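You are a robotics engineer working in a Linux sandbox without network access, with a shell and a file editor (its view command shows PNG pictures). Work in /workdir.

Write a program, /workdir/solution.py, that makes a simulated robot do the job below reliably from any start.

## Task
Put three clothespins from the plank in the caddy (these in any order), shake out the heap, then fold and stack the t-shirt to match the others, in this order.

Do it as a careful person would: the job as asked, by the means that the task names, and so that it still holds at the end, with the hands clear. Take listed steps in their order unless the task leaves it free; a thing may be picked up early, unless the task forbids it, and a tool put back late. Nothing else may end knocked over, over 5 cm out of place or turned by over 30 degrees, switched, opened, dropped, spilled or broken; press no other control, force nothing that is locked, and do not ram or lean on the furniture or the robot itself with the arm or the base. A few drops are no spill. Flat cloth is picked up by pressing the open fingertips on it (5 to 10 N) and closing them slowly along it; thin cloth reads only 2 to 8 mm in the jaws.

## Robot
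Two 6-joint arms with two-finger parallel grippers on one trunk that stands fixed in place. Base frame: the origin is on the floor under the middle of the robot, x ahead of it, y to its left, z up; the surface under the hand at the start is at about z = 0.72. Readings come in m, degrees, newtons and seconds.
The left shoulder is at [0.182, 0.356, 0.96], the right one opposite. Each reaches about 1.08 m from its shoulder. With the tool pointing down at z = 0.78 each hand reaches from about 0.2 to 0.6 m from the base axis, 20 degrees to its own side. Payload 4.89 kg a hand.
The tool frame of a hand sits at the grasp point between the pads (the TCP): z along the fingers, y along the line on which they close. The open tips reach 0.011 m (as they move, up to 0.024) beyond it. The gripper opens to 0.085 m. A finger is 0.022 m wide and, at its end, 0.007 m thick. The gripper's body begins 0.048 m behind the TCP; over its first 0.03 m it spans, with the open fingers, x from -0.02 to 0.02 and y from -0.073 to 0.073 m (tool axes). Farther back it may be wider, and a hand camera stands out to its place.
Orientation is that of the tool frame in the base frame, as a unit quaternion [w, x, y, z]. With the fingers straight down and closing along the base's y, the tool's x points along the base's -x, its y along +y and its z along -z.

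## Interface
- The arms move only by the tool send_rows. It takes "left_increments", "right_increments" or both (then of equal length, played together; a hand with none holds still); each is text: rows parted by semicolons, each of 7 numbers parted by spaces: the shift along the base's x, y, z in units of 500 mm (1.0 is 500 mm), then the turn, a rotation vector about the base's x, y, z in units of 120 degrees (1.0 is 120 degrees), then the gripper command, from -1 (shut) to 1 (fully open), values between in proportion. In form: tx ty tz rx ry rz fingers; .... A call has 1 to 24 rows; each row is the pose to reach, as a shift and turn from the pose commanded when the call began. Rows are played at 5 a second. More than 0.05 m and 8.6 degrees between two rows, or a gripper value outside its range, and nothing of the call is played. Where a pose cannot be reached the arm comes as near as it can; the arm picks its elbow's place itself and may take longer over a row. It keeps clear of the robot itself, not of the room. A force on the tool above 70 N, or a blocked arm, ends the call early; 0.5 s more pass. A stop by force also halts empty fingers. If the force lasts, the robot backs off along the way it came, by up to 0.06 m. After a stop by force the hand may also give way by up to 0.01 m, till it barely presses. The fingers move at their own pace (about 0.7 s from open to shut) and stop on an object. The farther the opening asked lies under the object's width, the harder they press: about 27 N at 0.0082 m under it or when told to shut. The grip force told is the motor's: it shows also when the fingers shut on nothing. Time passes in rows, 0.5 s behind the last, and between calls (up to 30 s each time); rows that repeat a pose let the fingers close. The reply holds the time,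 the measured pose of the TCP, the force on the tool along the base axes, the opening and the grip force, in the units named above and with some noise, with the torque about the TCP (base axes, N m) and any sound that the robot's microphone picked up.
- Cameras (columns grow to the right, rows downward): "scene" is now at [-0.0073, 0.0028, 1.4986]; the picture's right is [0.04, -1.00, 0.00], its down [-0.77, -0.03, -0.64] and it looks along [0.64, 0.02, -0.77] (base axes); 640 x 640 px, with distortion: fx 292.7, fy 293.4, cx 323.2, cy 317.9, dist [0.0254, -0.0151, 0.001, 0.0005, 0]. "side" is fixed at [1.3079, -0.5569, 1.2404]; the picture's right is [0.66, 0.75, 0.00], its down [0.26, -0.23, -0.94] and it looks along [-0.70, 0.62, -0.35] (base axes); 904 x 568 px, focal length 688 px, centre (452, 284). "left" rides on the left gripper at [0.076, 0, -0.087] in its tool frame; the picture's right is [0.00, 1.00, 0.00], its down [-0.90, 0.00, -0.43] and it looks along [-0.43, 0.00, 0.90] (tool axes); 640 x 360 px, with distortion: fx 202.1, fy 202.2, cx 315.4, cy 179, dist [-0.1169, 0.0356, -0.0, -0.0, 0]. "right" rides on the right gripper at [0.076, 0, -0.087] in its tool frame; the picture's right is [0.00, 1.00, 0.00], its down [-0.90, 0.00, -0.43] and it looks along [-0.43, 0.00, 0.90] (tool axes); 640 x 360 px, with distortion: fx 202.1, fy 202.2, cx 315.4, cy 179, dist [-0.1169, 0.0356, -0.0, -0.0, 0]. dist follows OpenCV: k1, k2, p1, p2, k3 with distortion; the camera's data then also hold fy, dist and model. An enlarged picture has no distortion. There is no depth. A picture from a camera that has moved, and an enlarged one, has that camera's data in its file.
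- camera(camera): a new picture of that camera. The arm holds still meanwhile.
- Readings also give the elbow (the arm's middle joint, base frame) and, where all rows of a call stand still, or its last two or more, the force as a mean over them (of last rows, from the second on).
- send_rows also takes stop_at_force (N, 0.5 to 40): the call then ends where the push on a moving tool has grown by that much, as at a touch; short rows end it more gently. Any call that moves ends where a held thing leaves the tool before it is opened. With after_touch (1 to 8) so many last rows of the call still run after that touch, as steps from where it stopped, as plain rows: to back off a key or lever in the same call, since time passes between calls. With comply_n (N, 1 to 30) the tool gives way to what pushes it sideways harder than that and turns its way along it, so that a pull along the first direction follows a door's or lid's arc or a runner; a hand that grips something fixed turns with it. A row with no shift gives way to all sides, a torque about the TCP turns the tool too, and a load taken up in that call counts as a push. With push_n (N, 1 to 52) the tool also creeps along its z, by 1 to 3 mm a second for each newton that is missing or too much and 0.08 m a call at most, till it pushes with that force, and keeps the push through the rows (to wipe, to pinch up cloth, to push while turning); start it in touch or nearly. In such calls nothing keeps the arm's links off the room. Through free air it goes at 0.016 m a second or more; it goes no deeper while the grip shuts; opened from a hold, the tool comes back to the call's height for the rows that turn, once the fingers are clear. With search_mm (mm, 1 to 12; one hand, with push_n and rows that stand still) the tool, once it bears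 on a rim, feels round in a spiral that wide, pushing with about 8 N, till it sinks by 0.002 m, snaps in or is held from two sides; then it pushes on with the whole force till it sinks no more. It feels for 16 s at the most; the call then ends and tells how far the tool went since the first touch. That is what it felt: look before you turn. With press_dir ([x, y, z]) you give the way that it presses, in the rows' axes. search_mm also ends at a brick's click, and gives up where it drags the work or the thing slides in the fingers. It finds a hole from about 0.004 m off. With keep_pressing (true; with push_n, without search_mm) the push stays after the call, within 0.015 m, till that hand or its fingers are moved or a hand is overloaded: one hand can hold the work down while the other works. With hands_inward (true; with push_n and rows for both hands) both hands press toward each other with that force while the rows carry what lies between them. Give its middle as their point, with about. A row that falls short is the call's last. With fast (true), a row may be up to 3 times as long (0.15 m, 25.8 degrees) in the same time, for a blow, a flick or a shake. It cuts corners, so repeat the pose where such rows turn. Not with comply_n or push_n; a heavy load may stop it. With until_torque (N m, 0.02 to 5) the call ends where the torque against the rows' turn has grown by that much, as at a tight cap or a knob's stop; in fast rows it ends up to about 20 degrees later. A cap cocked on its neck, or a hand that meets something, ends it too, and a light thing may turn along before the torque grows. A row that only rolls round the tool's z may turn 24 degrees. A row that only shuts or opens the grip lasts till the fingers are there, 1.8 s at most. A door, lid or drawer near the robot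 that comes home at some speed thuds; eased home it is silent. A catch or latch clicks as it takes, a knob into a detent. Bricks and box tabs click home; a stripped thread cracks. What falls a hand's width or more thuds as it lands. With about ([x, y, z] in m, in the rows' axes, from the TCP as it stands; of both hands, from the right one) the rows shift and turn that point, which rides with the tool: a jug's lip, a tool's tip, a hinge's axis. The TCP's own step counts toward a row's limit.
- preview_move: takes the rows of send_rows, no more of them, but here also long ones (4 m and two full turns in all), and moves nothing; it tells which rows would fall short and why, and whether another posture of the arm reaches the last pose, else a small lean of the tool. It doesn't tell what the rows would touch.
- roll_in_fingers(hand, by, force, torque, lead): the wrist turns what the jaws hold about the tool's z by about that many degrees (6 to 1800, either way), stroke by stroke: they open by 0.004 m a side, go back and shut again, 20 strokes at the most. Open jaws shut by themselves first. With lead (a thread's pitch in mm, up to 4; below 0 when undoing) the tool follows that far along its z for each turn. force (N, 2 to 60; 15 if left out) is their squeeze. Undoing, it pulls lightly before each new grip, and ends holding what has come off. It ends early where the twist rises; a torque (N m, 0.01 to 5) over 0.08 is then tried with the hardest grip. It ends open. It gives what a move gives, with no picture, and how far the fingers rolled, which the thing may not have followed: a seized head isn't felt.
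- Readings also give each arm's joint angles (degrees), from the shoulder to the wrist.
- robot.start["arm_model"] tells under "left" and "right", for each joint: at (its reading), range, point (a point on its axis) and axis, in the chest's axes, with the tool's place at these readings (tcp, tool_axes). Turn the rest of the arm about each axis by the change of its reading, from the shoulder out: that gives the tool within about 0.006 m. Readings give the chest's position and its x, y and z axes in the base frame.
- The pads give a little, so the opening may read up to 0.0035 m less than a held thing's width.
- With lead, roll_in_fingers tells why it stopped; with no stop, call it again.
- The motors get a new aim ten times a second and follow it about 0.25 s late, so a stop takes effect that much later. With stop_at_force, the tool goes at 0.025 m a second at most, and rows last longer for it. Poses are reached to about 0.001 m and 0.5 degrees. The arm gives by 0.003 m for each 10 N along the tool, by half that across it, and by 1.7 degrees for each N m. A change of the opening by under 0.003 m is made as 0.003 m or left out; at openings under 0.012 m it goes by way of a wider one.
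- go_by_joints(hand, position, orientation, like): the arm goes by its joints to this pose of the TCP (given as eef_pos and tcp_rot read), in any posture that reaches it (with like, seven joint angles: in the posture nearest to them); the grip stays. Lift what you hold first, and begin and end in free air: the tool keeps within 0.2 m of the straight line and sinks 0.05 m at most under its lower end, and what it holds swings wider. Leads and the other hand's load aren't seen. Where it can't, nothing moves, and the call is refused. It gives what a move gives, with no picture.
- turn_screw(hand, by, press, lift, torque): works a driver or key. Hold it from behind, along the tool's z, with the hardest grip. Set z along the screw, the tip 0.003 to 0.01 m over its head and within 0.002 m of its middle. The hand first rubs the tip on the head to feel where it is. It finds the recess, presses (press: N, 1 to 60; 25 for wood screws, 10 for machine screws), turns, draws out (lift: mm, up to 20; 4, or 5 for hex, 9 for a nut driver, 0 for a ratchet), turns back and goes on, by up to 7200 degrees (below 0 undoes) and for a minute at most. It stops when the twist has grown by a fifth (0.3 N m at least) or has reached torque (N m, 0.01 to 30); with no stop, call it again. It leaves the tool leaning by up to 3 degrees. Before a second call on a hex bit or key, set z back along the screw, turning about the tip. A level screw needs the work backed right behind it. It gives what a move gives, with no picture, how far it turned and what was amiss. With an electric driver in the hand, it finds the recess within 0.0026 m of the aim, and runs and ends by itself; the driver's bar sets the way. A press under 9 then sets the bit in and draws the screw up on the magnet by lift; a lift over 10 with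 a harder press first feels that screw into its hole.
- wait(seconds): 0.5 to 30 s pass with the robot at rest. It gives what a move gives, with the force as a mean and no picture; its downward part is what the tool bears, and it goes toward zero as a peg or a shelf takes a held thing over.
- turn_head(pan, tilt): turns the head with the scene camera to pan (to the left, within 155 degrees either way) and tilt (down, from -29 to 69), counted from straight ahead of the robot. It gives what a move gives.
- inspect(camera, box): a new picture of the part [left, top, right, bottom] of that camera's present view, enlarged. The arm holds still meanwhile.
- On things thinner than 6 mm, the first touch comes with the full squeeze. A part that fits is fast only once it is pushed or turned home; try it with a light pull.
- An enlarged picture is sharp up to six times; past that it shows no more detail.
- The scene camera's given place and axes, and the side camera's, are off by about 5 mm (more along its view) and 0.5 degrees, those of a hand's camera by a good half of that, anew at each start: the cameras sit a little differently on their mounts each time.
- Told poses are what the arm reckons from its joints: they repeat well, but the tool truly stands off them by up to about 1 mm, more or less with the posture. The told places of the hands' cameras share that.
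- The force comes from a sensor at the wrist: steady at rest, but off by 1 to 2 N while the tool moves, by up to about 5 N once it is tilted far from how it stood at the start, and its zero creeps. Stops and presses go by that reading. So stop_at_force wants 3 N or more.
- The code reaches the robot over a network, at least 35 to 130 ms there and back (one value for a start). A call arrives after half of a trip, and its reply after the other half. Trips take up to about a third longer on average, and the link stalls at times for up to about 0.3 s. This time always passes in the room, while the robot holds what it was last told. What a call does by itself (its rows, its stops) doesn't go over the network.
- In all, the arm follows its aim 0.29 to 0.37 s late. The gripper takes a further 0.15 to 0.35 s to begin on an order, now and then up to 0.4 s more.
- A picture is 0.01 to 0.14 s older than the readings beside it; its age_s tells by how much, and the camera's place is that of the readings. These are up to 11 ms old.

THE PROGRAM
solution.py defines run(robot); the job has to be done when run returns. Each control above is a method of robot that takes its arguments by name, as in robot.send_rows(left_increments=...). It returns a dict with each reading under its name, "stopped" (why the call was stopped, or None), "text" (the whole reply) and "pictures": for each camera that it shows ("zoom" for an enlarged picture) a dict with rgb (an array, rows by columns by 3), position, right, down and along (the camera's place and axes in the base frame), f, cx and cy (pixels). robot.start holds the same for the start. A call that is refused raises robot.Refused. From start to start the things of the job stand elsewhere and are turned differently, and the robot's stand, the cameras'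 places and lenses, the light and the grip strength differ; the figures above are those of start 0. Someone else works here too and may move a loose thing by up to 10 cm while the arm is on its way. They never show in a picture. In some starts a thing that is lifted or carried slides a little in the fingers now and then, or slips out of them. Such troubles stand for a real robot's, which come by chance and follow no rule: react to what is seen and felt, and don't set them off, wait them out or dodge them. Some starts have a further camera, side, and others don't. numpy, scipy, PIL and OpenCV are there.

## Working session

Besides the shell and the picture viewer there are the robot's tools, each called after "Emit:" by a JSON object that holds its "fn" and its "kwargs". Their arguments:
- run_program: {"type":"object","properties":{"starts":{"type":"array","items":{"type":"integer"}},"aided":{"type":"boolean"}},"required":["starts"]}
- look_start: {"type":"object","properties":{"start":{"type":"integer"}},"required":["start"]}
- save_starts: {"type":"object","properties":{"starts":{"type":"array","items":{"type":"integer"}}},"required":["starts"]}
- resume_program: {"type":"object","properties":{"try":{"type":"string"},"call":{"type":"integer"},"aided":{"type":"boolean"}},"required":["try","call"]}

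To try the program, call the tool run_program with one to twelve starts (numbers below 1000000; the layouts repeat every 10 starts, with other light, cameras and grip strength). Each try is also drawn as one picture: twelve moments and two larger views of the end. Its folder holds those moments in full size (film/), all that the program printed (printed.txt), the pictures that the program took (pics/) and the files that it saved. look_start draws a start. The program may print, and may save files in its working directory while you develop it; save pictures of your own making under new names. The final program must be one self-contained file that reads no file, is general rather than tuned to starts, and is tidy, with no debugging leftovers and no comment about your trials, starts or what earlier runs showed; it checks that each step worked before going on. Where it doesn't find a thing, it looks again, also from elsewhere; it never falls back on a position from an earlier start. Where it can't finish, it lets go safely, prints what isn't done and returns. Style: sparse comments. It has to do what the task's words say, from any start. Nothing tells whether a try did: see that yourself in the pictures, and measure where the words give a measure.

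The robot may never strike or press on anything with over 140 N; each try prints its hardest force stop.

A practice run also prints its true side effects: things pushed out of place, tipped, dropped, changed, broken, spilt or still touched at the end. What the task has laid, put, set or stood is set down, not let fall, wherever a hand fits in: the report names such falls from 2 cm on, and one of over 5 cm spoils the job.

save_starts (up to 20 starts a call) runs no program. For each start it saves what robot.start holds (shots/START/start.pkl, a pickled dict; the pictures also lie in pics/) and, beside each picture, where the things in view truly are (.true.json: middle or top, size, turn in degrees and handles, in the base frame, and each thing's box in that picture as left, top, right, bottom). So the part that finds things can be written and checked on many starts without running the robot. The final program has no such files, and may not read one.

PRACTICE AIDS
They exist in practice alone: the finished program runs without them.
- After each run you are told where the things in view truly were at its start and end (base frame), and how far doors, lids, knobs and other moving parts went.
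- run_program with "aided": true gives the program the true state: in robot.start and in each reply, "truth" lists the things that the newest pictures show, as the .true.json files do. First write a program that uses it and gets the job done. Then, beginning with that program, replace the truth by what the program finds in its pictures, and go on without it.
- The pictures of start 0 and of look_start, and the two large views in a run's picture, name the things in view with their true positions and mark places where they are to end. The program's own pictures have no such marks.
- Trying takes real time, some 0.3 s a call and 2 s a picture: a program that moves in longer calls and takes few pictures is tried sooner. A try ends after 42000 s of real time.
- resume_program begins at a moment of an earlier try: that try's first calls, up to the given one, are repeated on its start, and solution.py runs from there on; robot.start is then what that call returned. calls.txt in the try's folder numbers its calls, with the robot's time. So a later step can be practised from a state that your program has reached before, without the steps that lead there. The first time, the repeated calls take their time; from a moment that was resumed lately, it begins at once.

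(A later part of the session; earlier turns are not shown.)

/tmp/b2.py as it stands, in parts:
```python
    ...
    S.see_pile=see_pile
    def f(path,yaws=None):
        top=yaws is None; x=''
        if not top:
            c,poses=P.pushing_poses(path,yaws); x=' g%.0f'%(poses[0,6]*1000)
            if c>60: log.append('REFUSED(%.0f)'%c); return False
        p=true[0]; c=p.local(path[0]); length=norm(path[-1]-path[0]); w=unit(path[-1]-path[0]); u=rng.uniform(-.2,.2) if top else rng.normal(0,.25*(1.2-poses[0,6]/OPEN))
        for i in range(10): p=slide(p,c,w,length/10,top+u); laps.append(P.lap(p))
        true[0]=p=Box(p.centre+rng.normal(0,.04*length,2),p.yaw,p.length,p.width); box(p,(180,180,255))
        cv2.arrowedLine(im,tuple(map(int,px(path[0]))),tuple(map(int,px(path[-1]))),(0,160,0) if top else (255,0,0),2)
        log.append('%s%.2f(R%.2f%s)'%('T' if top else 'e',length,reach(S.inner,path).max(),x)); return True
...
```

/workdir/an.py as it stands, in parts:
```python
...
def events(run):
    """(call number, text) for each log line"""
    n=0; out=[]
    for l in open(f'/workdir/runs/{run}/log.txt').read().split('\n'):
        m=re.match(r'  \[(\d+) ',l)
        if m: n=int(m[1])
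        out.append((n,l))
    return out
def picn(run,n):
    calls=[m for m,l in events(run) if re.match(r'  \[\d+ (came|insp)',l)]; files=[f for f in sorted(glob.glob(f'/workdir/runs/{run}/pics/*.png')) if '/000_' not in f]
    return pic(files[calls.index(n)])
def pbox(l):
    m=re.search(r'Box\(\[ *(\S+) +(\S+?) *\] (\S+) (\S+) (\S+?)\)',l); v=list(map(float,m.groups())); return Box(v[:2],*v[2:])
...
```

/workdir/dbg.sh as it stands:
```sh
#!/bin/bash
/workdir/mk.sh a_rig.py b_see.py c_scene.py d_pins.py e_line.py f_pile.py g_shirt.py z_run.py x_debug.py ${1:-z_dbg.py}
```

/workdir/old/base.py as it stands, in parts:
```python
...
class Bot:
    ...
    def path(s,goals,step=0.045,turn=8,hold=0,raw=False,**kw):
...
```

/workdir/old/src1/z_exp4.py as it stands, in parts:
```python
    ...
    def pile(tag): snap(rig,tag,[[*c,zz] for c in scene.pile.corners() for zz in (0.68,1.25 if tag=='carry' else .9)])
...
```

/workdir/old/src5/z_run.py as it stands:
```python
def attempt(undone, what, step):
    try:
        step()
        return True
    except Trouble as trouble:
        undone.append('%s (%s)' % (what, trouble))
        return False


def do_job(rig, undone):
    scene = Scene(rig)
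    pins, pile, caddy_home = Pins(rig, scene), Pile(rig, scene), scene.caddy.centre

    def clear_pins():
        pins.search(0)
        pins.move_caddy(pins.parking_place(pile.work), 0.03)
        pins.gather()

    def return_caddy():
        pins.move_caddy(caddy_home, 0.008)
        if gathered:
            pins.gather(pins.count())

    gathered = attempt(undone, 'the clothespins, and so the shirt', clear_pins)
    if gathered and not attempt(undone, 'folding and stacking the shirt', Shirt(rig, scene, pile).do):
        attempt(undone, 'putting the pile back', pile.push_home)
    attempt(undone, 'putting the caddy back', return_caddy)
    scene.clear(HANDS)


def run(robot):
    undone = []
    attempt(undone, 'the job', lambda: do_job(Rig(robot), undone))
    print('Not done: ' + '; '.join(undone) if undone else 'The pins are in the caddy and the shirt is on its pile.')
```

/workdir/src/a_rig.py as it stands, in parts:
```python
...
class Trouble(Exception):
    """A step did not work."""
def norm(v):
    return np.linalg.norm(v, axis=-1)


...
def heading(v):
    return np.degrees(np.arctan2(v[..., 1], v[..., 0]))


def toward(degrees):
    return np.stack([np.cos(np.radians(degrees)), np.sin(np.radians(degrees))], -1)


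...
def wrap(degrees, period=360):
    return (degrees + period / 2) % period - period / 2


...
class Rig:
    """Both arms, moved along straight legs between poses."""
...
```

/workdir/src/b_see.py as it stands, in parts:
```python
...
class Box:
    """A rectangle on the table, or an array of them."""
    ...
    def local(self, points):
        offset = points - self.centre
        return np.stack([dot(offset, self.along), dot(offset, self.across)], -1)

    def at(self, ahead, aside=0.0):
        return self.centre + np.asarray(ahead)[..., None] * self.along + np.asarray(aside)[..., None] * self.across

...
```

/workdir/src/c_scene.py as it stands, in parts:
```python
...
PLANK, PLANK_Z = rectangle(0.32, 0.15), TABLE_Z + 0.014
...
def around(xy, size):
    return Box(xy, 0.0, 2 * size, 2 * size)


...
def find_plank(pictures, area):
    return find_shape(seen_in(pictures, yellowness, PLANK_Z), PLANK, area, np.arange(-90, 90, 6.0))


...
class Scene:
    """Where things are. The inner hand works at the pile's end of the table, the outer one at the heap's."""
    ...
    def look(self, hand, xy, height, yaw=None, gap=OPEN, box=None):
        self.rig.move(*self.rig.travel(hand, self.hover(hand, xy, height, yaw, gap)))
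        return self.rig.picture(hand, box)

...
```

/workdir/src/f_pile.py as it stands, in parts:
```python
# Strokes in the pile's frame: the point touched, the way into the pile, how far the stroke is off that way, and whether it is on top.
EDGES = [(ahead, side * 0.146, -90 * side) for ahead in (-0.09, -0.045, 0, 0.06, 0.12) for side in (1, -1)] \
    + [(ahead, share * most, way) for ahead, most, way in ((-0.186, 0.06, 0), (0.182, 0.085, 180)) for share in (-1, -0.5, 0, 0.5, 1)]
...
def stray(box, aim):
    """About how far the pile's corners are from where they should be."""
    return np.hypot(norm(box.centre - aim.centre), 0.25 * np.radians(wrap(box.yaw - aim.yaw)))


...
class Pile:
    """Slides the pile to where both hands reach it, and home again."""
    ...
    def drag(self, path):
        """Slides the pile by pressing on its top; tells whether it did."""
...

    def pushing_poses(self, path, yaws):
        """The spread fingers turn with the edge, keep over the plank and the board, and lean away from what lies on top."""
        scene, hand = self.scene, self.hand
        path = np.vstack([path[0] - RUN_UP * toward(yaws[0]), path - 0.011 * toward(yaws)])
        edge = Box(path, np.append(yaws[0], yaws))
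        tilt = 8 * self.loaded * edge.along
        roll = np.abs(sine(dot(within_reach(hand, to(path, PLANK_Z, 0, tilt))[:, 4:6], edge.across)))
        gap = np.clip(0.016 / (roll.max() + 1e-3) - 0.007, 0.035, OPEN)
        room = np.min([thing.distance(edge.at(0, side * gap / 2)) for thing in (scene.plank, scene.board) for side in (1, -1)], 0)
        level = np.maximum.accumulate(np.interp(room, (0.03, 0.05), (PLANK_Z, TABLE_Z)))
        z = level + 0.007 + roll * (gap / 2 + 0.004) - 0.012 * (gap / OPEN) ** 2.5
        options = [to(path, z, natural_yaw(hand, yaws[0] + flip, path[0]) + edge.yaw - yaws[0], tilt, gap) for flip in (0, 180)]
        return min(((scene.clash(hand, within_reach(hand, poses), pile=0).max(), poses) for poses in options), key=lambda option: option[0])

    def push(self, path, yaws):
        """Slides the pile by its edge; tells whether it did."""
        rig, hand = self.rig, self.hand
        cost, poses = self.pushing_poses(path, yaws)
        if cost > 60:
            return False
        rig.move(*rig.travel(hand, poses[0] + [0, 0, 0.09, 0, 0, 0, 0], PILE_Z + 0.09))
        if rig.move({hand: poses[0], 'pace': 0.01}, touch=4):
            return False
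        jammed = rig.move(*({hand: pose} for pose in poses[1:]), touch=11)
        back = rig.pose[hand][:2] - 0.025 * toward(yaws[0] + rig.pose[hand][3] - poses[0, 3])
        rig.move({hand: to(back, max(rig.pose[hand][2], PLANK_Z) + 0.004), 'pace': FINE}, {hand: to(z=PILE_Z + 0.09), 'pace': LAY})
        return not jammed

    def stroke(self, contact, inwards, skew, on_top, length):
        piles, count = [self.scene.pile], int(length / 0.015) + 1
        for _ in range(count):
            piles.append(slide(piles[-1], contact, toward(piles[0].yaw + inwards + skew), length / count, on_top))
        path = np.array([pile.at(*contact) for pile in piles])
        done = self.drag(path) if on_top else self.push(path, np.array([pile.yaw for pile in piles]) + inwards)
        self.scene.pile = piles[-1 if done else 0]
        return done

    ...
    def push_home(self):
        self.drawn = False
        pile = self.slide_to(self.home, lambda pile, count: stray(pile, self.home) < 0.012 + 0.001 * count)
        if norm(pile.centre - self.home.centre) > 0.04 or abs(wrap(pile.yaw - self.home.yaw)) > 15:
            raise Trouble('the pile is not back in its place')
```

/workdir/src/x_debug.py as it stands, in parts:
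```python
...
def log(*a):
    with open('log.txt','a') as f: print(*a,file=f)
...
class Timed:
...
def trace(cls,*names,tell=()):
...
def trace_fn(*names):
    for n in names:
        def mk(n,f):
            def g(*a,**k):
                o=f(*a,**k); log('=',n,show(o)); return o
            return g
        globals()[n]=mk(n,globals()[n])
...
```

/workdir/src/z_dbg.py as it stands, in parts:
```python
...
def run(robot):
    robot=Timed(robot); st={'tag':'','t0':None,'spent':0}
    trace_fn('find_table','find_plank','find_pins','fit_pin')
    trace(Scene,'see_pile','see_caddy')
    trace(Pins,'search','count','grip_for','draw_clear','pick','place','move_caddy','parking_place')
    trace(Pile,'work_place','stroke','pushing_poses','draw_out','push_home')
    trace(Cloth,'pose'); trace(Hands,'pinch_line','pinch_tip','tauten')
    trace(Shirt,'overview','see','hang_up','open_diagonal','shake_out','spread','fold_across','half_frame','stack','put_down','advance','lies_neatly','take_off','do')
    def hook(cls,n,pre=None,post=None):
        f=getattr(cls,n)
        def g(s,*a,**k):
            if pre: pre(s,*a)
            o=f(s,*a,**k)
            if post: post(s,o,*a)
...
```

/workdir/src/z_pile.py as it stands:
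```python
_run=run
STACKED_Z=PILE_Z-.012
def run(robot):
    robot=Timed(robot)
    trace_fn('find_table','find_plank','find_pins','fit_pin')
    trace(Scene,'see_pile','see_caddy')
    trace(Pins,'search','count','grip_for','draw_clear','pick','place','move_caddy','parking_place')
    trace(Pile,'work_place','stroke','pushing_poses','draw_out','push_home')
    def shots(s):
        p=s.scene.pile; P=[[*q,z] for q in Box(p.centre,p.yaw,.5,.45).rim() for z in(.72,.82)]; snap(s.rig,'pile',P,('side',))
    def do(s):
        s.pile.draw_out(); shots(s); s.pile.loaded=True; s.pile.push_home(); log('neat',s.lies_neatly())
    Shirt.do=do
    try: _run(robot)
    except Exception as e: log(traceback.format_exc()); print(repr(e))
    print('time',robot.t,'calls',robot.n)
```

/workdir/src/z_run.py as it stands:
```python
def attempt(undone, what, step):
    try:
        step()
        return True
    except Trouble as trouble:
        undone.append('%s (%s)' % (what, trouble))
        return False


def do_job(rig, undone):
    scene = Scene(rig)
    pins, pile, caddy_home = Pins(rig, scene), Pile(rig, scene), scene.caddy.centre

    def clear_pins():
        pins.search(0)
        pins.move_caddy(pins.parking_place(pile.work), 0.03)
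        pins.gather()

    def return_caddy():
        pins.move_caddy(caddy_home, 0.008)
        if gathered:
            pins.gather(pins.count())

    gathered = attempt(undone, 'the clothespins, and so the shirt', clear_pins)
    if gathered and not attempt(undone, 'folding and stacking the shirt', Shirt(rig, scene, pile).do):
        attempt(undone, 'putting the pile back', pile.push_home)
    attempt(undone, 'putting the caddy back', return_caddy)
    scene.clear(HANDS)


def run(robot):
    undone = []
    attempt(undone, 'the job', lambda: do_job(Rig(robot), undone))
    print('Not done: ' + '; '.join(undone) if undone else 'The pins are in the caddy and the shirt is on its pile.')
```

```bash
cd /workdir && cat > /tmp/s3.py <<'EOF'
exec(open('/workdir/an.py').read())
for d in sorted(glob.glob('runs/016_*')+glob.glob('runs/017_*')+glob.glob('runs/02[0-9]_*')):
    run=d[5:]
    if len(sys.argv)>1 and run[:3] not in sys.argv[1:]: continue
    if not os.path.exists(d+'/log.txt'): continue
    ev=events(run); ns=[]
    for n,l in ev:
        if ' came ' in l: last=n
        if l.startswith('< see_pile'): ns.append(last)
    plank=[pbox(l) for n,l in ev if l.startswith('= find_plank')][-1]; out=[]
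    for n in (ns[min(1,len(ns)-1)],ns[-1]):
        b,s=find_plank([picn(run,n)],around(plank.centre,.12)); out.append('%s %5.1f s%.2f'%(b.centre-plank.centre,wrap(b.yaw-plank.yaw,180),s))
    print(run,' | '.join(out))
EOF
python3 /tmp/s3.py
```

```text
016_start0 [ 0.112 -0.087] -78.8 s0.13 | [ 0.002 -0.   ]   0.0 s0.41
016_start1 [-0.004  0.004]   0.8 s0.45 | [-0.009 -0.005]  -2.2 s0.42
016_start13 [-0.006  0.002]   0.8 s0.60 | [0.073 0.022] -82.5 s0.23
016_start16 [-0.006 -0.008]  -0.0 s0.65 | [ 0.004 -0.024]   5.2 s0.61
016_start2 [-0.     0.004]  -0.8 s0.57 | [-0.     0.004]  -0.8 s0.57
016_start3 [-0.004 -0.004]   0.0 s0.37 | [-0.004 -0.002]   0.0 s0.50
016_start4 [-0.006  0.007]   0.0 s0.29 | [-0.009  0.004]   0.0 s0.49
016_start5 [-0.002  0.002]  -0.7 s0.23 | [-0.004 -0.002]  -0.7 s0.27
016_start6 [ 0.002 -0.   ]   0.0 s0.65 | [-0.     0.004]   0.0 s0.38
016_start7 [-0.     0.006]  -0.0 s0.65 | [-0.004  0.002]   0.7 s0.64
016_start8 [0.039 0.002]   2.3 s0.21 | [0.039 0.002]   2.3 s0.21
016_start9 [0.004 0.004]   0.0 s0.55 | [-0.    -0.003]   2.3 s0.25
017_start20 [-0.002  0.   ]   0.0 s0.59 | [-0.011 -0.026]  13.5 s0.55
017_start21 [-0.004 -0.002]   0.0 s0.53 | [-0.004 -0.002]   0.0 s0.53
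017_start22 [-0.002  0.006]   0.0 s0.78 | [0.    0.006]   0.0 s0.78
017_start23 [-0.011 -0.006]   0.0 s0.57 | [-0.009 -0.007]   0.0 s0.59
017_start24 [-0.011  0.006]  -0.7 s0.61 | [-0.011  0.006]  -0.7 s0.61
017_start25 [-0.     0.002]  -0.8 s0.55 | [-0.  0.]   0.0 s0.55
017_start26 [-0.002  0.002]   0.0 s0.68 | [-0.002  0.002]   0.0 s0.71
017_start27 [-0.006  0.011]  -0.0 s0.78 | [-0.006  0.011]  -0.0 s0.77
017_start28 [-0.002  0.002]   0.0 s0.52 | [ 0.011 -0.054]  18.0 s0.58
017_start29 [-0.002 -0.002]   0.0 s0.66 | [-0.    -0.002]   0.0 s0.65
017_start32 [0.    0.004]   0.0 s0.76 | [-0.002  0.002]   0.0 s0.56
017_start36 [-0. -0.]   0.0 s0.68 | [-0.002 -0.   ]   0.8 s0.58
020_start21 [0.002 0.   ]   0.0 s0.59 | [0.002 0.   ]   0.0 s0.59
020_start30 [-0.004 -0.002]   0.0 s0.48 | [-0.002 -0.002]  -0.8 s0.49
020_start31 [-0.006  0.   ]  -0.7 s0.58 | [-0.006  0.   ]  -0.7 s0.57
020_start33 [-0.    -0.007]   0.0 s0.58 | [ 0.002 -0.004]   0.0 s0.56
020_start35 [-0.     0.011]   0.0 s0.59 | [-0.     0.011]   0.8 s0.51
020_start38 [-0.     0.004]  -0.8 s0.54 | [0.002 0.006]  -1.5 s0.54
020_start42 [-0.     0.002]  -0.7 s0.78 | [-0.     0.002]  -0.7 s0.73
020_start46 [-0.004  0.004]   0.8 s0.65 | [-0.002  0.004]   0.0 s0.66
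021_start40 [-0.004  0.004]  -0.8 s0.56 | [-0.004  0.002]   0.0 s0.56
021_start43 [-0.004 -0.006]   0.0 s0.57 | [-0.004 -0.006]   0.0 s0.57
021_start44 [-0.004  0.002]  -0.7 s0.63 | [-0.006  0.004]  -0.7 s0.64
021_start45 [-0.006  0.   ]  -0.8 s0.58 | [-0.004  0.   ]  -0.8 s0.59
021_start47 [0.002 0.006]  -0.8 s0.80 | [0.002 0.006]  -0.8 s0.80
021_start48 [-0.004  0.002]  -0.8 s0.54 | [ 0.013 -0.054]  17.2 s0.54
021_start52 [-0.004  0.006]   0.0 s0.76 | [-0.004  0.008]   0.0 s0.77
021_start56 [-0.004 -0.   ]   0.8 s0.66 | [-0.004 -0.002]   0.8 s0.67
```

```bash
cd /workdir && python3 /tmp/a6.py 017 28:1,2,3,4 20:1,2,3,4
```

```text
(no output)
```

View /workdir/v/m.jpg

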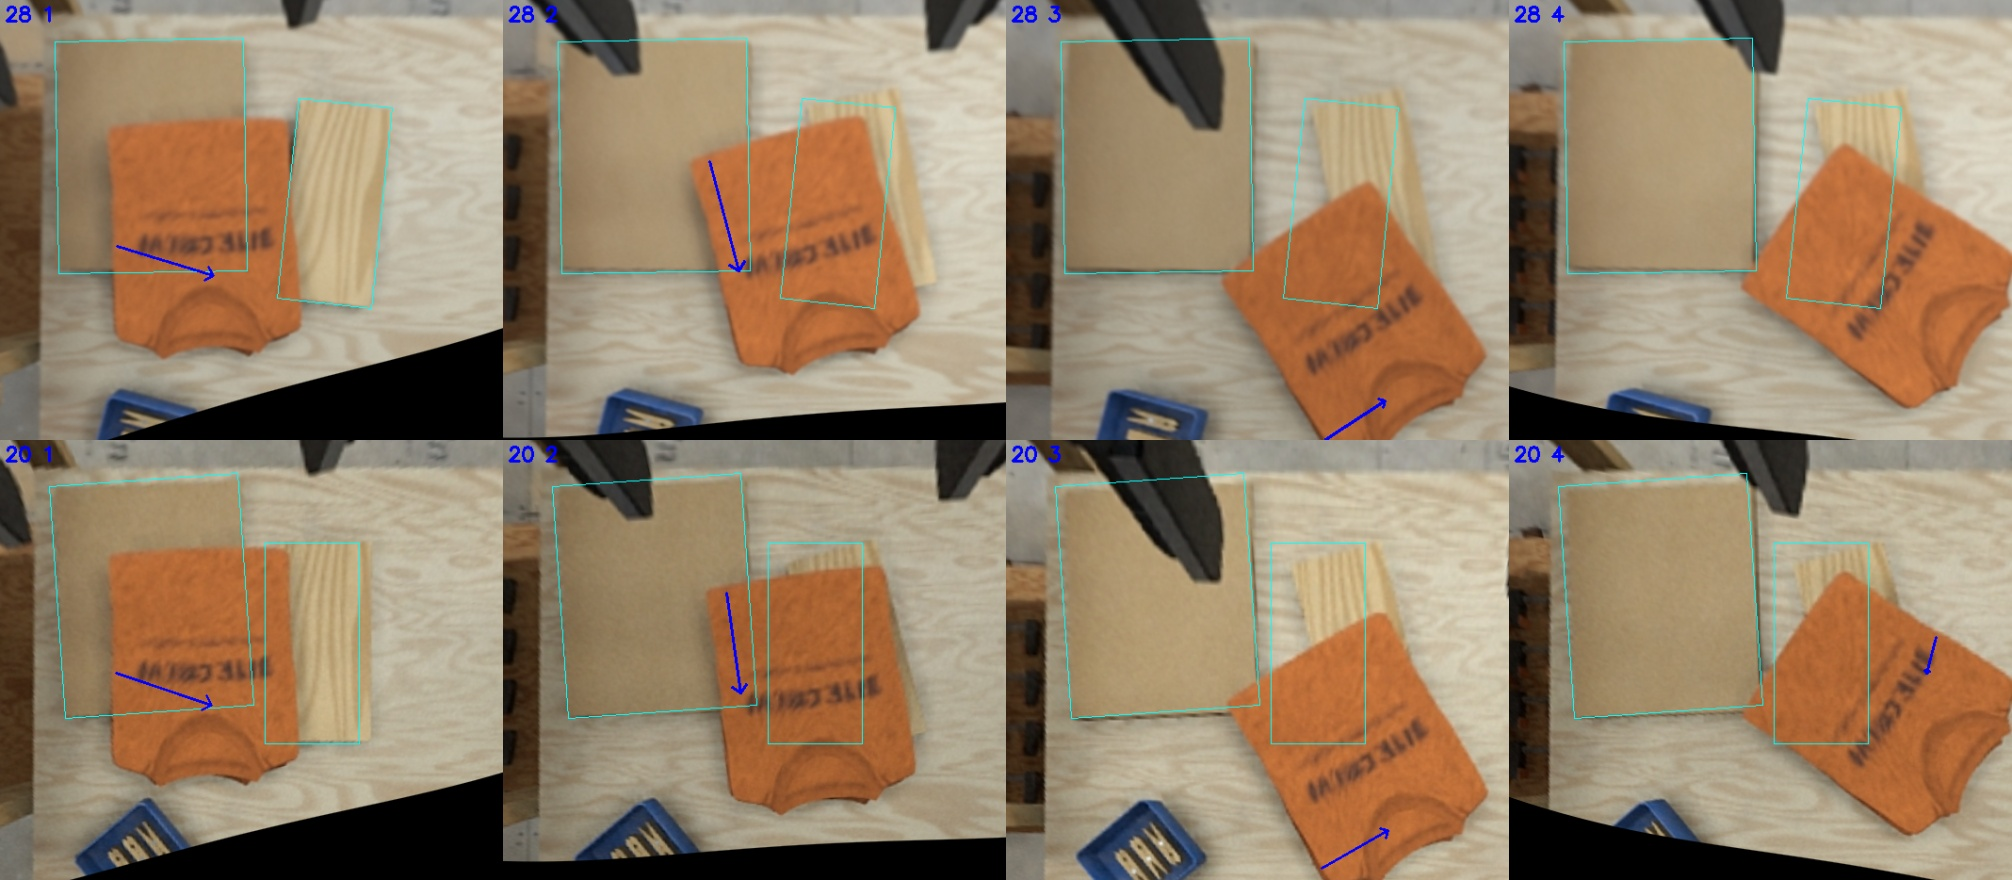

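```bash
cd /workdir && python3 - <<'EOF'
p='src/f_pile.py'; s=open(p).read()
a=s.index('EDGES = ['); b=s.index('DRAGS =')
s=s[:a]+'''EDGES = [(-0.188, 0, 0), (-0.188, 0.03, -1), (-0.183, 0.06, -8), (0.182, 0, 180), (0.182, 0.043, 180), (0.182, 0.085, 180)] \\
    + [(ahead, 0.145, -90) for ahead in (-0.09, -0.045, 0, 0.06, 0.12)]
PUSHES = np.array([(ahead, side * aside, side * way, skew, 0) for ahead, aside, way in EDGES for side in (1, -1) for skew in (-22, 0, 22)])
'''+s[b:]
s=s.replace('''    def pushing_poses(self, path, yaws):
        """The spread fingers turn with the edge, keep over the plank and the board, and lean away from what lies on top."""''','''    def pushing_poses(self, path, yaws, below):
        """The spread fingers turn with the edge, keep over the things below, and lean away from what lies on top."""''')
s=s.replace("for thing in (scene.plank, scene.board) for side in (1, -1)], 0)","for thing in below for side in (1, -1)], 0)")
s=s.replace("z = level + 0.007 + roll","z = level + 0.006 + roll")
s=s.replace('''    def push(self, path, yaws):
        """Slides the pile by its edge; tells whether it did."""
        rig, hand = self.rig, self.hand
        cost, poses = self.pushing_poses(path, yaws)''','''    def push(self, path, yaws, *below):
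        """Slides a thing by its edge; tells whether it did."""
        rig, hand = self.rig, self.hand
        cost, poses = self.pushing_poses(path, yaws, (self.scene.board, *below))''')
s=s.replace('''        path = np.array([pile.at(*contact) for pile in piles])
        done = self.drag(path) if on_top else self.push(path, np.array([pile.yaw for pile in piles]) + inwards)
''','''        path, yaws = np.array([pile.at(*contact) for pile in piles]), np.array([pile.yaw + inwards for pile in piles])
        done = self.drag(path) if on_top else self.push(path, yaws, self.scene.plank)
''')
s=s.replace("stray(pile, self.home) < 0.012 + 0.001 * count","stray(pile, self.home) < 0.016 + 0.001 * count")
s=s.rstrip('\n')+'''

    def straighten_plank(self):
        """If the pile has drawn the plank along, pushes that back by the side that stands out."""
        scene, home = self.scene, self.scene.plank
        sides, share = toward(np.arange(0, 360, 90)), np.linspace(1, 0, 6)
        for attempt in range(5):
            plank, score = find_plank([scene.look(self.hand, home.centre, 0.38 + 0.02 * attempt)], around(home.centre, 0.13))
            if score < 0.3:
                continue
            shift, turn = plank.centre - home.centre, wrap(plank.yaw - home.yaw, 180)
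            if norm(shift) < 0.025 and abs(turn) < 15:
                return
            side = sides[(sides @ home.local(plank.centre)).argmax()]
            planks = Box(home.centre + share[:, None] * shift, home.yaw + share * turn)
            self.push(planks.at(*side * PLANK.max(0)), planks.yaw + heading(-side))
        raise Trouble('the plank is not seen in its place')


'''
open(p,'w').write(s)
p='src/z_run.py'; s=open(p).read()
s=s.replace("    attempt(undone, 'putting the caddy back'","    attempt(undone, 'putting the plank back', pile.straighten_plank)\n    attempt(undone, 'putting the caddy back'")
open(p,'w').write(s)
EOF
sed -i 's/def f(path,yaws=None):/def f(path,yaws=None,*b):/; s/P.pushing_poses(path,yaws)/P.pushing_poses(path,yaws,(S.board,S.plank))/' /tmp/b2.py
python3 /tmp/b2.py 2 0 2 6 8; grep -n "> lies\|neat\|> move_caddy" -A1 runs/021_start48/log.txt | tail -8 | cut -c1-150; grep "see_pile Box\|see_caddy Box" runs/021_start48/log.txt | sed -n '1p;$p'; grep -n "parking_place" runs/021_start48/log.txt
cat > src/z_plank.py <<'EOF'
def run(robot):
    robot=Timed(robot); trace_fn('find_plank'); trace(Pile,'pushing_poses','push')
    S=Scene.__new__(Scene); S.rig=rig=Rig(robot); S.table=Box((.731,.246),0.,.83,1.29); S.plank=Box((.837,.416),-6.,.32,.15); S.pile=Box((.915,.71),0.,.354,.278)
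    S.board=Box(S.pile.at(-.008),0.,.37,.3); S.caddy=Box((.5,.72),0.,.135,.135); S.inner,S.outer,S.side='left','right',-1; S.bench=Box(S.table.at(0,.645+.53),0.,2.,1.)
    P=Pile.__new__(Pile); P.rig,P.scene,P.hand,P.loaded=rig,S,'left',True
    try: P.straighten_plank()
    except Exception as e: log(traceback.format_exc()); print(repr(e))
EOF
./dbg.sh z_plank.py
```

```text
0 work [0.753 0.372] 49.0 effort 58 over -0.012 lap 0.060 3.1s
    T0.13(R0.84) e0.17(R0.91 g85) e0.15(R0.91 g85) e0.15(R0.88 g85) e0.05(R0.65 g85) e0.02(R0.90 g85) stray 0.001 lap 0.059 eff 59 3.1s
    e0.17(R0.65 g85) e0.17(R0.79 g85) e0.09(R0.71 g85) e0.03(R0.95 g65) stray 0.006 lap 0.079 eff 0 0.7s
2 work [0.751 0.133] 34.0 effort 20 over -0.037 lap 0.246 3.1s
    T0.15(R0.79) e0.08(R0.59 g85) stray 0.020 lap 0.244 eff 25 0.9s
    e0.10(R0.65 g85) e0.08(R0.84 g85) stray 0.015 lap 0.249 eff 0 0.2s
6 work [ 0.574 -0.58 ] 111.0 effort 96 over -0.041 lap 0.066 3.1s
    T0.15(R0.62) e0.18(R0.57 g85) e0.15(R0.69 g85) e0.13(R0.47 g85) e0.02(R0.64 g85) stray 0.009 lap 0.073 eff 103 2.9s
    e0.17(R0.60 g85) e0.18(R0.49 g85) e0.05(R0.51 g85) stray 0.021 lap 0.087 eff 0 0.6s
8 work [0.737 0.39 ] 51.0 effort 60 over -0.038 lap 0.054 2.9s
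    T0.18(R0.93) e0.17(R0.72 g85) e0.12(R0.92 g85) e0.16(R0.84 g85) stray 0.020 lap 0.048 eff 34 2.4s
    e0.17(R0.61 g85) e0.15(R0.69 g85) e0.13(R0.81 g85) stray 0.014 lap 0.063 eff 0 0.6s
25:> move_caddy ([0.456 0.721], 0.030) 
26-> see_caddy () 
--
276:neat True
277:> move_caddy ([0.458 0.444], 0.008) 
278-> see_caddy () 
< see_pile Box([0.915 0.71 ] 0.0 0.354 0.278)
< see_caddy Box([0.458 0.443] 75.0 0.135 0.135)
23:> parking_place (Box([0.735 0.39 ] 50.0 0.354 0.278)) 
24:< parking_place [0.456 0.721]
```

```bash
cd /workdir && sed -n 270,280p runs/021_start48/log.txt | cut -c1-120; sed -n 146,152p runs/021_start48/calls.txt | cut -c1-120
```

```text
> see_pile () {z: 0.761}
  [146 send w5 t289.4+1.7] rows 4 l [0.833 0.673 1.184] F[0.5 0.2 0.5] g0.0848/0
  [147 came w2 t291.1+0.0] left
< see_pile Box([0.914 0.697] -1.0 0.354 0.278)
  [148 send w3 t291.1+1.3] rows 1 l [0.83  0.669 1.184] F[1.1 0.7 0.5] g0.0848/0
  [149 came w2 t292.4+0.0] left
neat True
> move_caddy ([0.458 0.444], 0.008) 
> see_caddy () 
  [150 send w8 t292.4+2.8] rows 4 l [0.483 0.738 0.944] F[0.  0.3 0.2] g0.0848/0
  [151 came w1 t295.2+0.0] left
146 291.1 s send_rows
147 291.2 s camera
148 292.4 s send_rows
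149 292.5 s camera
150 295.2 s send_rows
151 295.3 s camera
152 298.3 s send_rows
```

Emit:
{"fn": "resume_program", "kwargs": {"try": "021_start48", "call": 149, "aided": true}}

```text
start 48: the program ran to its end; ended at 309 s after 8 calls; force stops 0; side effects: none; picture: runs/022_start48/film.png
truly, at the start (base frame, m): clothespin middle [1.018, 0.379, 0.729], turned -94.0 degrees; peg tub top [0.458, 0.45, 0.724], turned -15.0 degrees; clothespin middle [0.862, 0.458, 0.742], turned 105.0 degrees; clothespin middle [0.888, 0.24, 0.728], turned -157.0 degrees; orange t-shirt middle [0.693, -0.237, 0.764], its own corners (two of the hem, then the upper outer ends) [[0.788, -0.236, 0.724], [0.681, -0.256, 0.722], [0.783, -0.115, 0.732], [0.757, -0.302, 0.721]], the middle of its top edge [0.586, -0.198, 0.724], 12% lying open; caddy middle [0.458, 0.45, 0.742], turned -15.0 degrees; plank middle [0.834, 0.417, 0.727], turned 84.0 degrees
truly, at the end (base frame, m): clothespin middle [0.433, 0.728, 0.732], turned -105.0 degrees; peg tub top [0.455, 0.724, 0.724], turned -15.0 degrees; clothespin middle [0.483, 0.711, 0.733], turned -107.0 degrees; clothespin middle [0.455, 0.724, 0.732], turned 75.0 degrees; orange t-shirt middle [0.693, -0.237, 0.764], its own corners (two of the hem, then the upper outer ends) [[0.788, -0.236, 0.724], [0.681, -0.256, 0.722], [0.783, -0.115, 0.732], [0.757, -0.302, 0.721]], the middle of its top edge [0.586, -0.198, 0.724], 12% lying open; plank middle [0.838, 0.421, 0.727], turned 91.0 degrees
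```

```bash
cd /workdir && cat runs/022_start48/log.txt | cut -c1-160; sed -i "s/'pushing_poses','draw_out','push_home')/'pushing_poses','draw_out','push_home','straighten_plank')/" src/z_dbg.py src/z_pile.py && ./dbg.sh && python3 mock4.py 5 2>&1 | tail -3; grep -c Traceback /tmp/mock/log.txt; cat src/z_run.py | sed -n 10,36p
```

```text
  [1 send w3 t292.5+1.5] rows 3 l [0.849 0.415 1.123] F[-0.5  0.3  0.5] g0.0848/0
  [2 came w1 t294.0+0.0] left
= find_plank (Box([0.851 0.357] 11.2 0.320 0.150), 0.779)
> push ([[0.866 0.284] [0.858 0.295] [0.851 0.306] [0.844 0.317] [0.836 0.329] [0.829 0.341]], [101.25  97.8   94.35  90.9   87.45  84.  ]) 
> pushing_poses ([[0.866 0.284] [0.858 0.295] [0.851 0.306] [0.844 0.317] [0.836 0.329] [0.829 0.341]], [101.25  97.8   94.35  90.9   87.45  84.  ], (Box([0.907
< pushing_poses (2.899, arr(7, 7))
  [3 send w6 t294.0+2.2] rows 6 l [0.874 0.241 0.828] F[0.2 1.  0.2] g0.0848/0
  [4 send w11 t296.2+4.4] rows 9 l [0.874 0.241 0.738] F[-0.6  0.7  0.7] g0.0848/0
  [5 send w15 t300.6+4.8] rows 6 l [0.827 0.327 0.738] F[-0.8 -1.1  0.7] g0.0848/0
  [6 send w5 t305.4+1.7] rows 5 l [0.825 0.303 0.887] F[ 0.7  0.9 -0.2] g0.0848/0
< push True
  [7 send w3 t307.1+1.8] rows 5 l [0.836 0.416 1.144] F[0.1 0.4 0.7] g0.0848/0
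  [8 came w1 t308.9+0.0] left
= find_plank (Box([0.836 0.417] 0.8 0.320 0.150), 0.763)
        call 256 stack {'mast right': (0.08)}
Not done: folding and stacking the shirt (the shirt lies untidily on the pile); putting the plank back (the plank is not seen in its place)
time 651.8999999999997 calls 454
0
def do_job(rig, undone):
    scene = Scene(rig)
    pins, pile, caddy_home = Pins(rig, scene), Pile(rig, scene), scene.caddy.centre

    def clear_pins():
        pins.search(0)
        pins.move_caddy(pins.parking_place(pile.work), 0.03)
        pins.gather()

    def return_caddy():
        pins.move_caddy(caddy_home, 0.008)
        if gathered:
            pins.gather(pins.count())

    gathered = attempt(undone, 'the clothespins, and so the shirt', clear_pins)
    if gathered and not attempt(undone, 'folding and stacking the shirt', Shirt(rig, scene, pile).do):
        attempt(undone, 'putting the pile back', pile.push_home)
    attempt(undone, 'putting the plank back', pile.straighten_plank)
    attempt(undone, 'putting the caddy back', return_caddy)
    scene.clear(HANDS)


def run(robot):
    undone = []
    attempt(undone, 'the job', lambda: do_job(Rig(robot), undone))
    print('Not done: ' + '; '.join(undone) if undone else 'The pins are in the caddy and the shirt is on its pile.')
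```

Emit:
{"fn": "run_program", "kwargs": {"starts": [100,101,102,103,104,105,106,107,108,109]}}

```text
start 100: the program ran to its end; ended at 814 s after 398 calls; force stops 0; side effects: crew pile was pushed out of place; picture: runs/023_start100/film.png
truly, at the start (base frame, m): clothespin middle [0.734, 0.301, 0.728], turned -76.0 degrees; peg tub top [0.521, 0.262, 0.724], turned -140.0 degrees; clothespin middle [0.834, 0.469, 0.742], turned -104.0 degrees; clothespin middle [0.934, 0.444, 0.742], turned 33.0 degrees; orange t-shirt middle [0.668, -0.204, 0.764], its own corners (two of the hem, then the upper outer ends) [[0.751, -0.159, 0.724], [0.666, -0.226, 0.722], [0.692, -0.054, 0.732], [0.755, -0.232, 0.721]], the middle of its top edge [0.554, -0.218, 0.724], 12% lying open; caddy middle [0.521, 0.262, 0.742], turned -140.0 degrees
truly, at the end (base frame, m): clothespin middle [0.5, 0.739, 0.732], turned 40.0 degrees; peg tub top [0.515, 0.715, 0.724], turned -140.0 degrees; clothespin middle [0.536, 0.689, 0.732], turned 40.0 degrees; clothespin middle [0.518, 0.715, 0.732], turned -140.0 degrees; orange t-shirt middle [0.588, -0.177, 0.731], its own corners (two of the hem, then the upper outer ends) [[0.541, -0.356, 0.722], [0.787, -0.217, 0.734], [0.5, 0.092, 0.729], [0.555, -0.368, 0.721]], the middle of its top edge [0.371, -0.201, 0.723], 53% lying open
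Not done: out of time
time 814.3 calls 398

start 101: the program ran to its end; ended at 841 s after 421 calls; force stops 0; side effects: none; picture: runs/023_start101/film.png
truly, at the start (base frame, m): clothespin middle [0.789, 0.293, 0.742], turned 89.0 degrees; peg tub top [0.489, 0.235, 0.724], turned 23.0 degrees; clothespin middle [0.968, 0.325, 0.728], turned -77.0 degrees; clothespin middle [0.875, 0.389, 0.729], turned 176.0 degrees; orange t-shirt middle [0.589, -0.317, 0.764], its own corners (two of the hem, then the upper outer ends) [[0.677, -0.282, 0.724], [0.585, -0.339, 0.722], [0.628, -0.171, 0.732], [0.673, -0.354, 0.721]], the middle of its top edge [0.474, -0.32, 0.724], 12% lying open; caddy middle [0.489, 0.235, 0.742], turned 23.0 degrees
truly, at the end (base frame, m): clothespin middle [0.46, 0.647, 0.732], turned 22.0 degrees; peg tub top [0.469, 0.618, 0.724], turned 22.0 degrees; clothespin middle [0.481, 0.59, 0.733], turned -159.0 degrees; clothespin middle [0.474, 0.62, 0.732], turned 22.0 degrees; orange t-shirt middle [0.622, -0.007, 0.728], its own corners (two of the hem, then the upper outer ends) [[0.36, -0.189, 0.737], [0.35, 0.165, 0.722], [0.782, 0.212, 0.742], [0.768, -0.215, 0.722]], the middle of its top edge [0.924, 0.043, 0.722], 70% lying open
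Not done: out of time
time 840.5 calls 421

start 102: the program ran to its end; ended at 584 s after 290 calls; force stops 0; side effects: none; picture: runs/023_start102/film.png
truly, at the start (base frame, m): clothespin middle [0.796, -0.028, 0.742], turned 90.0 degrees; peg tub top [0.593, -0.027, 0.736], turned 172.0 degrees; clothespin middle [0.953, -0.016, 0.736], turned -4.0 degrees; clothespin middle [0.693, -0.163, 0.728], turned -152.0 degrees; orange t-shirt middle [0.626, -0.714, 0.764], its own corners (two of the hem, then the upper outer ends) [[0.72, -0.718, 0.724], [0.613, -0.731, 0.722], [0.723, -0.597, 0.732], [0.686, -0.782, 0.721]], the middle of its top edge [0.521, -0.667, 0.724], 12% lying open; routing template middle [0.57, 0.61, 0.909], turned -90.0 degrees; painted trim middle [0.72, 0.61, 0.909], turned -90.0 degrees
truly, at the end (base frame, m): clothespin middle [0.375, 0.238, 0.732], turned 171.0 degrees; peg tub top [0.386, 0.266, 0.724], turned 171.0 degrees; clothespin middle [0.391, 0.29, 0.732], turned 171.0 degrees; clothespin middle [0.372, 0.266, 0.732], turned -9.0 degrees; orange t-shirt middle [0.573, -0.298, 0.768], its own corners (two of the hem, then the upper outer ends) [[0.622, -0.192, 0.722], [0.549, -0.24, 0.721], [0.492, -0.339, 0.721], [0.588, -0.411, 0.728]], the middle of its top edge [0.484, -0.304, 0.771], 12% lying open; plank middle [0.766, -0.028, 0.727], turned 90.0 degrees
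Not done: out of time
time 583.5 calls 290

start 103: the program ran to its end; ended at 795 s after 394 calls; force stops 0; side effects: none; picture: runs/023_start103/film.png
truly, at the start (base frame, m): clothespin middle [0.579, -0.501, 0.742], turned 66.0 degrees; peg tub top [0.655, -0.36, 0.724], turned -108.0 degrees; clothespin middle [0.528, -0.391, 0.728], turned 105.0 degrees; clothespin middle [0.716, -0.582, 0.739], turned -31.0 degrees; orange t-shirt middle [0.785, 0.112, 0.764], its own corners (two of the hem, then the upper outer ends) [[0.697, 0.078, 0.724], [0.789, 0.134, 0.722], [0.744, -0.034, 0.732], [0.702, 0.15, 0.721]], the middle of its top edge [0.9, 0.113, 0.724], 12% lying open; plank middle [0.545, -0.52, 0.727], turned -90.0 degrees; caddy middle [0.655, -0.36, 0.742], turned -108.0 degrees; folded orange t-shirt middle [0.508, -0.81, 0.763], turned -87.0 degrees
truly, at the end (base frame, m): clothespin middle [0.638, -0.394, 0.742], turned 162.0 degrees; peg tub top [0.653, -0.364, 0.731], turned -109.0 degrees; clothespin middle [0.658, -0.333, 0.737], turned -19.0 degrees; clothespin middle [0.647, -0.365, 0.739], turned 162.0 degrees; orange t-shirt middle [0.489, -0.787, 0.785], its own corners (two of the hem, then the upper outer ends) [[0.636, -0.762, 0.775], [0.622, -0.819, 0.775], [0.513, -0.718, 0.774], [0.542, -0.827, 0.783]], the middle of its top edge [0.67, -0.78, 0.775], 28% lying open
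The pins are in the caddy and the shirt is on its pile.
time 794.7 calls 394

start 104: the program ran to its end; ended at 671 s after 342 calls; force stops 0; side effects: none; picture: runs/023_start104/film.png
truly, at the start (base frame, m): clothespin middle [0.657, 0.379, 0.728], turned 98.0 degrees; peg tub top [0.762, 0.198, 0.734], turned 64.0 degrees; clothespin middle [1.083, 0.337, 0.728], turned 11.0 degrees; clothespin middle [0.89, 0.293, 0.742], turned 86.0 degrees; orange t-shirt middle [0.687, -0.353, 0.764], its own corners (two of the hem, then the upper outer ends) [[0.781, -0.362, 0.724], [0.673, -0.37, 0.722], [0.789, -0.241, 0.732], [0.743, -0.424, 0.721]], the middle of its top edge [0.584, -0.302, 0.724], 12% lying open; caddy middle [0.762, 0.195, 0.753], turned 64.0 degrees; plank middle [0.86, 0.295, 0.727], turned 86.0 degrees; folded orange t-shirt middle [0.925, 0.583, 0.763], turned 91.0 degrees
truly, at the end (base frame, m): clothespin middle [0.568, 0.586, 0.732], turned -36.0 degrees; peg tub top [0.583, 0.61, 0.724], turned 55.0 degrees; clothespin middle [0.604, 0.636, 0.732], turned 144.0 degrees; clothespin middle [0.583, 0.613, 0.732], turned -36.0 degrees; orange t-shirt middle [0.689, -0.153, 0.728], its own corners (two of the hem, then the upper outer ends) [[0.796, -0.411, 0.727], [0.417, -0.162, 0.722], [0.421, -0.023, 0.725], [0.874, -0.35, 0.721]], the middle of its top edge [0.577, -0.279, 0.728], 49% lying open; plank middle [0.86, 0.295, 0.727], turned 86.0 degrees; plinth jig board middle [0.84, 0.045, 0.521], turned 90.0 degrees
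Not done: out of time
time 671.4 calls 342

start 105: the program ran to its end; ended at 670 s after 338 calls; force stops 0; side effects: none; picture: runs/023_start105/film.png
truly, at the start (base frame, m): clothespin middle [1.087, 0.194, 0.728], turned 175.0 degrees; peg tub top [0.701, 0.302, 0.737], turned 126.0 degrees; clothespin middle [0.873, 0.238, 0.728], turned -36.0 degrees; clothespin middle [0.88, 0.38, 0.742], turned 89.0 degrees; orange t-shirt middle [0.586, -0.268, 0.764], its own corners (two of the hem, then the upper outer ends) [[0.679, -0.284, 0.724], [0.571, -0.284, 0.722], [0.697, -0.164, 0.732], [0.637, -0.344, 0.721]], the middle of its top edge [0.487, -0.209, 0.724], 12% lying open; caddy middle [0.701, 0.299, 0.755], turned 126.0 degrees; plank middle [0.85, 0.38, 0.727], turned 89.0 degrees
truly, at the end (base frame, m): clothespin middle [0.568, 0.697, 0.732], turned 18.0 degrees; peg tub top [0.585, 0.666, 0.724], turned 108.0 degrees; clothespin middle [0.587, 0.639, 0.732], turned -162.0 degrees; clothespin middle [0.58, 0.669, 0.732], turned 18.0 degrees; orange t-shirt middle [0.586, -0.03, 0.729], its own corners (two of the hem, then the upper outer ends) [[0.801, -0.15, 0.727], [0.357, -0.136, 0.725], [0.334, -0.111, 0.726], [0.842, -0.092, 0.723]], the middle of its top edge [0.592, -0.189, 0.724], 47% lying open; plank middle [0.852, 0.383, 0.727], turned 88.0 degrees
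Not done: out of time
time 669.8 calls 338

start 106: the program ran to its end; ended at 556 s after 290 calls; force stops 0; side effects: none; picture: runs/023_start106/film.png
truly, at the start (base frame, m): clothespin middle [0.311, -0.368, 0.728], turned 148.0 degrees; peg tub top [0.835, -0.808, 0.724], turned 100.0 degrees; clothespin middle [0.326, -0.452, 0.728], turned 164.0 degrees; clothespin middle [0.551, -0.615, 0.742], turned -89.0 degrees; orange t-shirt middle [0.784, 0.017, 0.764], its own corners (two of the hem, then the upper outer ends) [[0.692, 0.039, 0.724], [0.8, 0.032, 0.722], [0.668, -0.08, 0.732], [0.738, 0.095, 0.721]], the middle of its top edge [0.879, -0.048, 0.724], 12% lying open; folded orange t-shirt middle [0.474, -0.88, 0.763], turned -89.0 degrees; white shop rag middle [0.15, -1.22, 0.903], its own corners [[0.078, -1.291, 0.901], [0.084, -1.292, 0.903], [0.085, -1.289, 0.904], [0.081, -1.284, 0.906]], 27% lying open; folded orange t-shirt middle [0.492, -0.887, 0.743], turned -91.0 degrees
truly, at the end (base frame, m): clothespin middle [0.825, -0.764, 0.732], turned -167.0 degrees; peg tub top [0.833, -0.798, 0.724], turned 100.0 degrees; clothespin middle [0.836, -0.83, 0.732], turned 10.0 degrees; clothespin middle [0.835, -0.799, 0.732], turned -169.0 degrees; orange t-shirt middle [0.462, -0.853, 0.786], its own corners (two of the hem, then the upper outer ends) [[0.607, -0.827, 0.775], [0.606, -0.886, 0.775], [0.49, -0.775, 0.774], [0.518, -0.879, 0.789]], the middle of its top edge [0.623, -0.857, 0.784], 26% lying open
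The pins are in the caddy and the shirt is on its pile.
time 555.9 calls 290

start 107: the program ran to its end; ended at 810 s after 395 calls; force stops 0; side effects: none; picture: runs/023_start107/film.png
truly, at the start (base frame, m): clothespin middle [0.631, 0.135, 0.728], turned 63.0 degrees; peg tub top [0.48, 0.06, 0.724], turned -13.0 degrees; clothespin middle [1.026, 0.162, 0.728], turned 109.0 degrees; clothespin middle [0.831, 0.126, 0.742], turned 75.0 degrees; orange t-shirt middle [0.627, -0.485, 0.764], its own corners (two of the hem, then the upper outer ends) [[0.721, -0.486, 0.724], [0.615, -0.503, 0.722], [0.719, -0.365, 0.732], [0.69, -0.551, 0.721]], the middle of its top edge [0.52, -0.443, 0.724], 12% lying open; routing template middle [0.57, 0.81, 0.909], turned -90.0 degrees
truly, at the end (base frame, m): clothespin middle [0.472, 0.023, 0.732], turned -13.0 degrees; peg tub top [0.481, 0.054, 0.724], turned -13.0 degrees; clothespin middle [0.483, 0.084, 0.732], turned 167.0 degrees; clothespin middle [0.48, 0.053, 0.732], turned -13.0 degrees; orange t-shirt middle [0.822, 0.47, 0.79], its own corners (two of the hem, then the upper outer ends) [[0.763, 0.392, 0.774], [0.711, 0.464, 0.78], [0.786, 0.44, 0.79], [0.765, 0.52, 0.774]], the middle of its top edge [0.676, 0.444, 0.778], 24% lying open
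The pins are in the caddy and the shirt is on its pile.
time 809.8 calls 395

start 108: the program ran to its end; ended at 750 s after 382 calls; force stops 0; side effects: shirt board was pushed out of place; tub board was pushed out of place; picture: runs/023_start108/film.png
truly, at the start (base frame, m): clothespin middle [1.018, 0.379, 0.729], turned -94.0 degrees; peg tub top [0.458, 0.45, 0.724], turned -15.0 degrees; clothespin middle [0.862, 0.458, 0.742], turned 105.0 degrees; clothespin middle [0.888, 0.24, 0.728], turned -157.0 degrees; orange t-shirt middle [0.693, -0.237, 0.764], its own corners (two of the hem, then the upper outer ends) [[0.788, -0.236, 0.724], [0.681, -0.256, 0.722], [0.783, -0.115, 0.732], [0.757, -0.302, 0.721]], the middle of its top edge [0.586, -0.198, 0.724], 12% lying open; caddy middle [0.458, 0.45, 0.742], turned -15.0 degrees; plank middle [0.834, 0.417, 0.727], turned 84.0 degrees
truly, at the end (base frame, m): clothespin middle [0.431, 0.717, 0.732], turned -105.0 degrees; peg tub top [0.454, 0.711, 0.724], turned -15.0 degrees; clothespin middle [0.484, 0.706, 0.732], turned -105.0 degrees; clothespin middle [0.451, 0.712, 0.733], turned -105.0 degrees; orange t-shirt middle [0.685, 0.041, 0.725], its own corners (two of the hem, then the upper outer ends) [[1.033, 0.254, 0.743], [0.666, 0.414, 0.722], [0.338, 0.051, 0.721], [0.909, -0.274, 0.73]], the middle of its top edge [0.542, -0.214, 0.722], 94% lying open; plank middle [0.851, 0.347, 0.727], turned 105.0 degrees
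Not done: out of time
time 749.9 calls 382

start 109: the program ran to its end; ended at 704 s after 375 calls; force stops 0; side effects: none; picture: runs/023_start109/film.png
truly, at the start (base frame, m): clothespin middle [0.997, 0.338, 0.728], turned -7.0 degrees; peg tub top [0.617, 0.221, 0.734], turned -69.0 degrees; clothespin middle [0.846, 0.253, 0.742], turned -74.0 degrees; clothespin middle [0.794, 0.314, 0.742], turned 83.0 degrees; orange t-shirt middle [0.596, -0.39, 0.764], its own corners (two of the hem, then the upper outer ends) [[0.691, -0.389, 0.724], [0.584, -0.409, 0.722], [0.686, -0.268, 0.732], [0.66, -0.455, 0.721]], the middle of its top edge [0.489, -0.351, 0.724], 12% lying open; caddy middle [0.617, 0.219, 0.752], turned -69.0 degrees; plank middle [0.764, 0.318, 0.727], turned 83.0 degrees; folded orange t-shirt middle [0.812, 0.601, 0.763], turned 98.0 degrees; folded orange t-shirt middle [0.796, 0.598, 0.743], turned 96.0 degrees
truly, at the end (base frame, m): clothespin middle [0.466, 0.633, 0.732], turned 18.0 degrees; peg tub top [0.476, 0.604, 0.724], turned -72.0 degrees; clothespin middle [0.476, 0.571, 0.732], turned 18.0 degrees; clothespin middle [0.476, 0.604, 0.732], turned 18.0 degrees; orange t-shirt middle [0.653, -0.027, 0.726], its own corners (two of the hem, then the upper outer ends) [[0.309, -0.146, 0.734], [0.363, 0.248, 0.748], [0.874, 0.209, 0.722], [0.793, -0.365, 0.729]], the middle of its top edge [0.904, -0.066, 0.722], 82% lying open; caddy middle [0.476, 0.604, 0.742], turned -72.0 degrees; plank middle [0.764, 0.318, 0.727], turned 83.0 degrees
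Not done: out of time
time 704.5 calls 375
```

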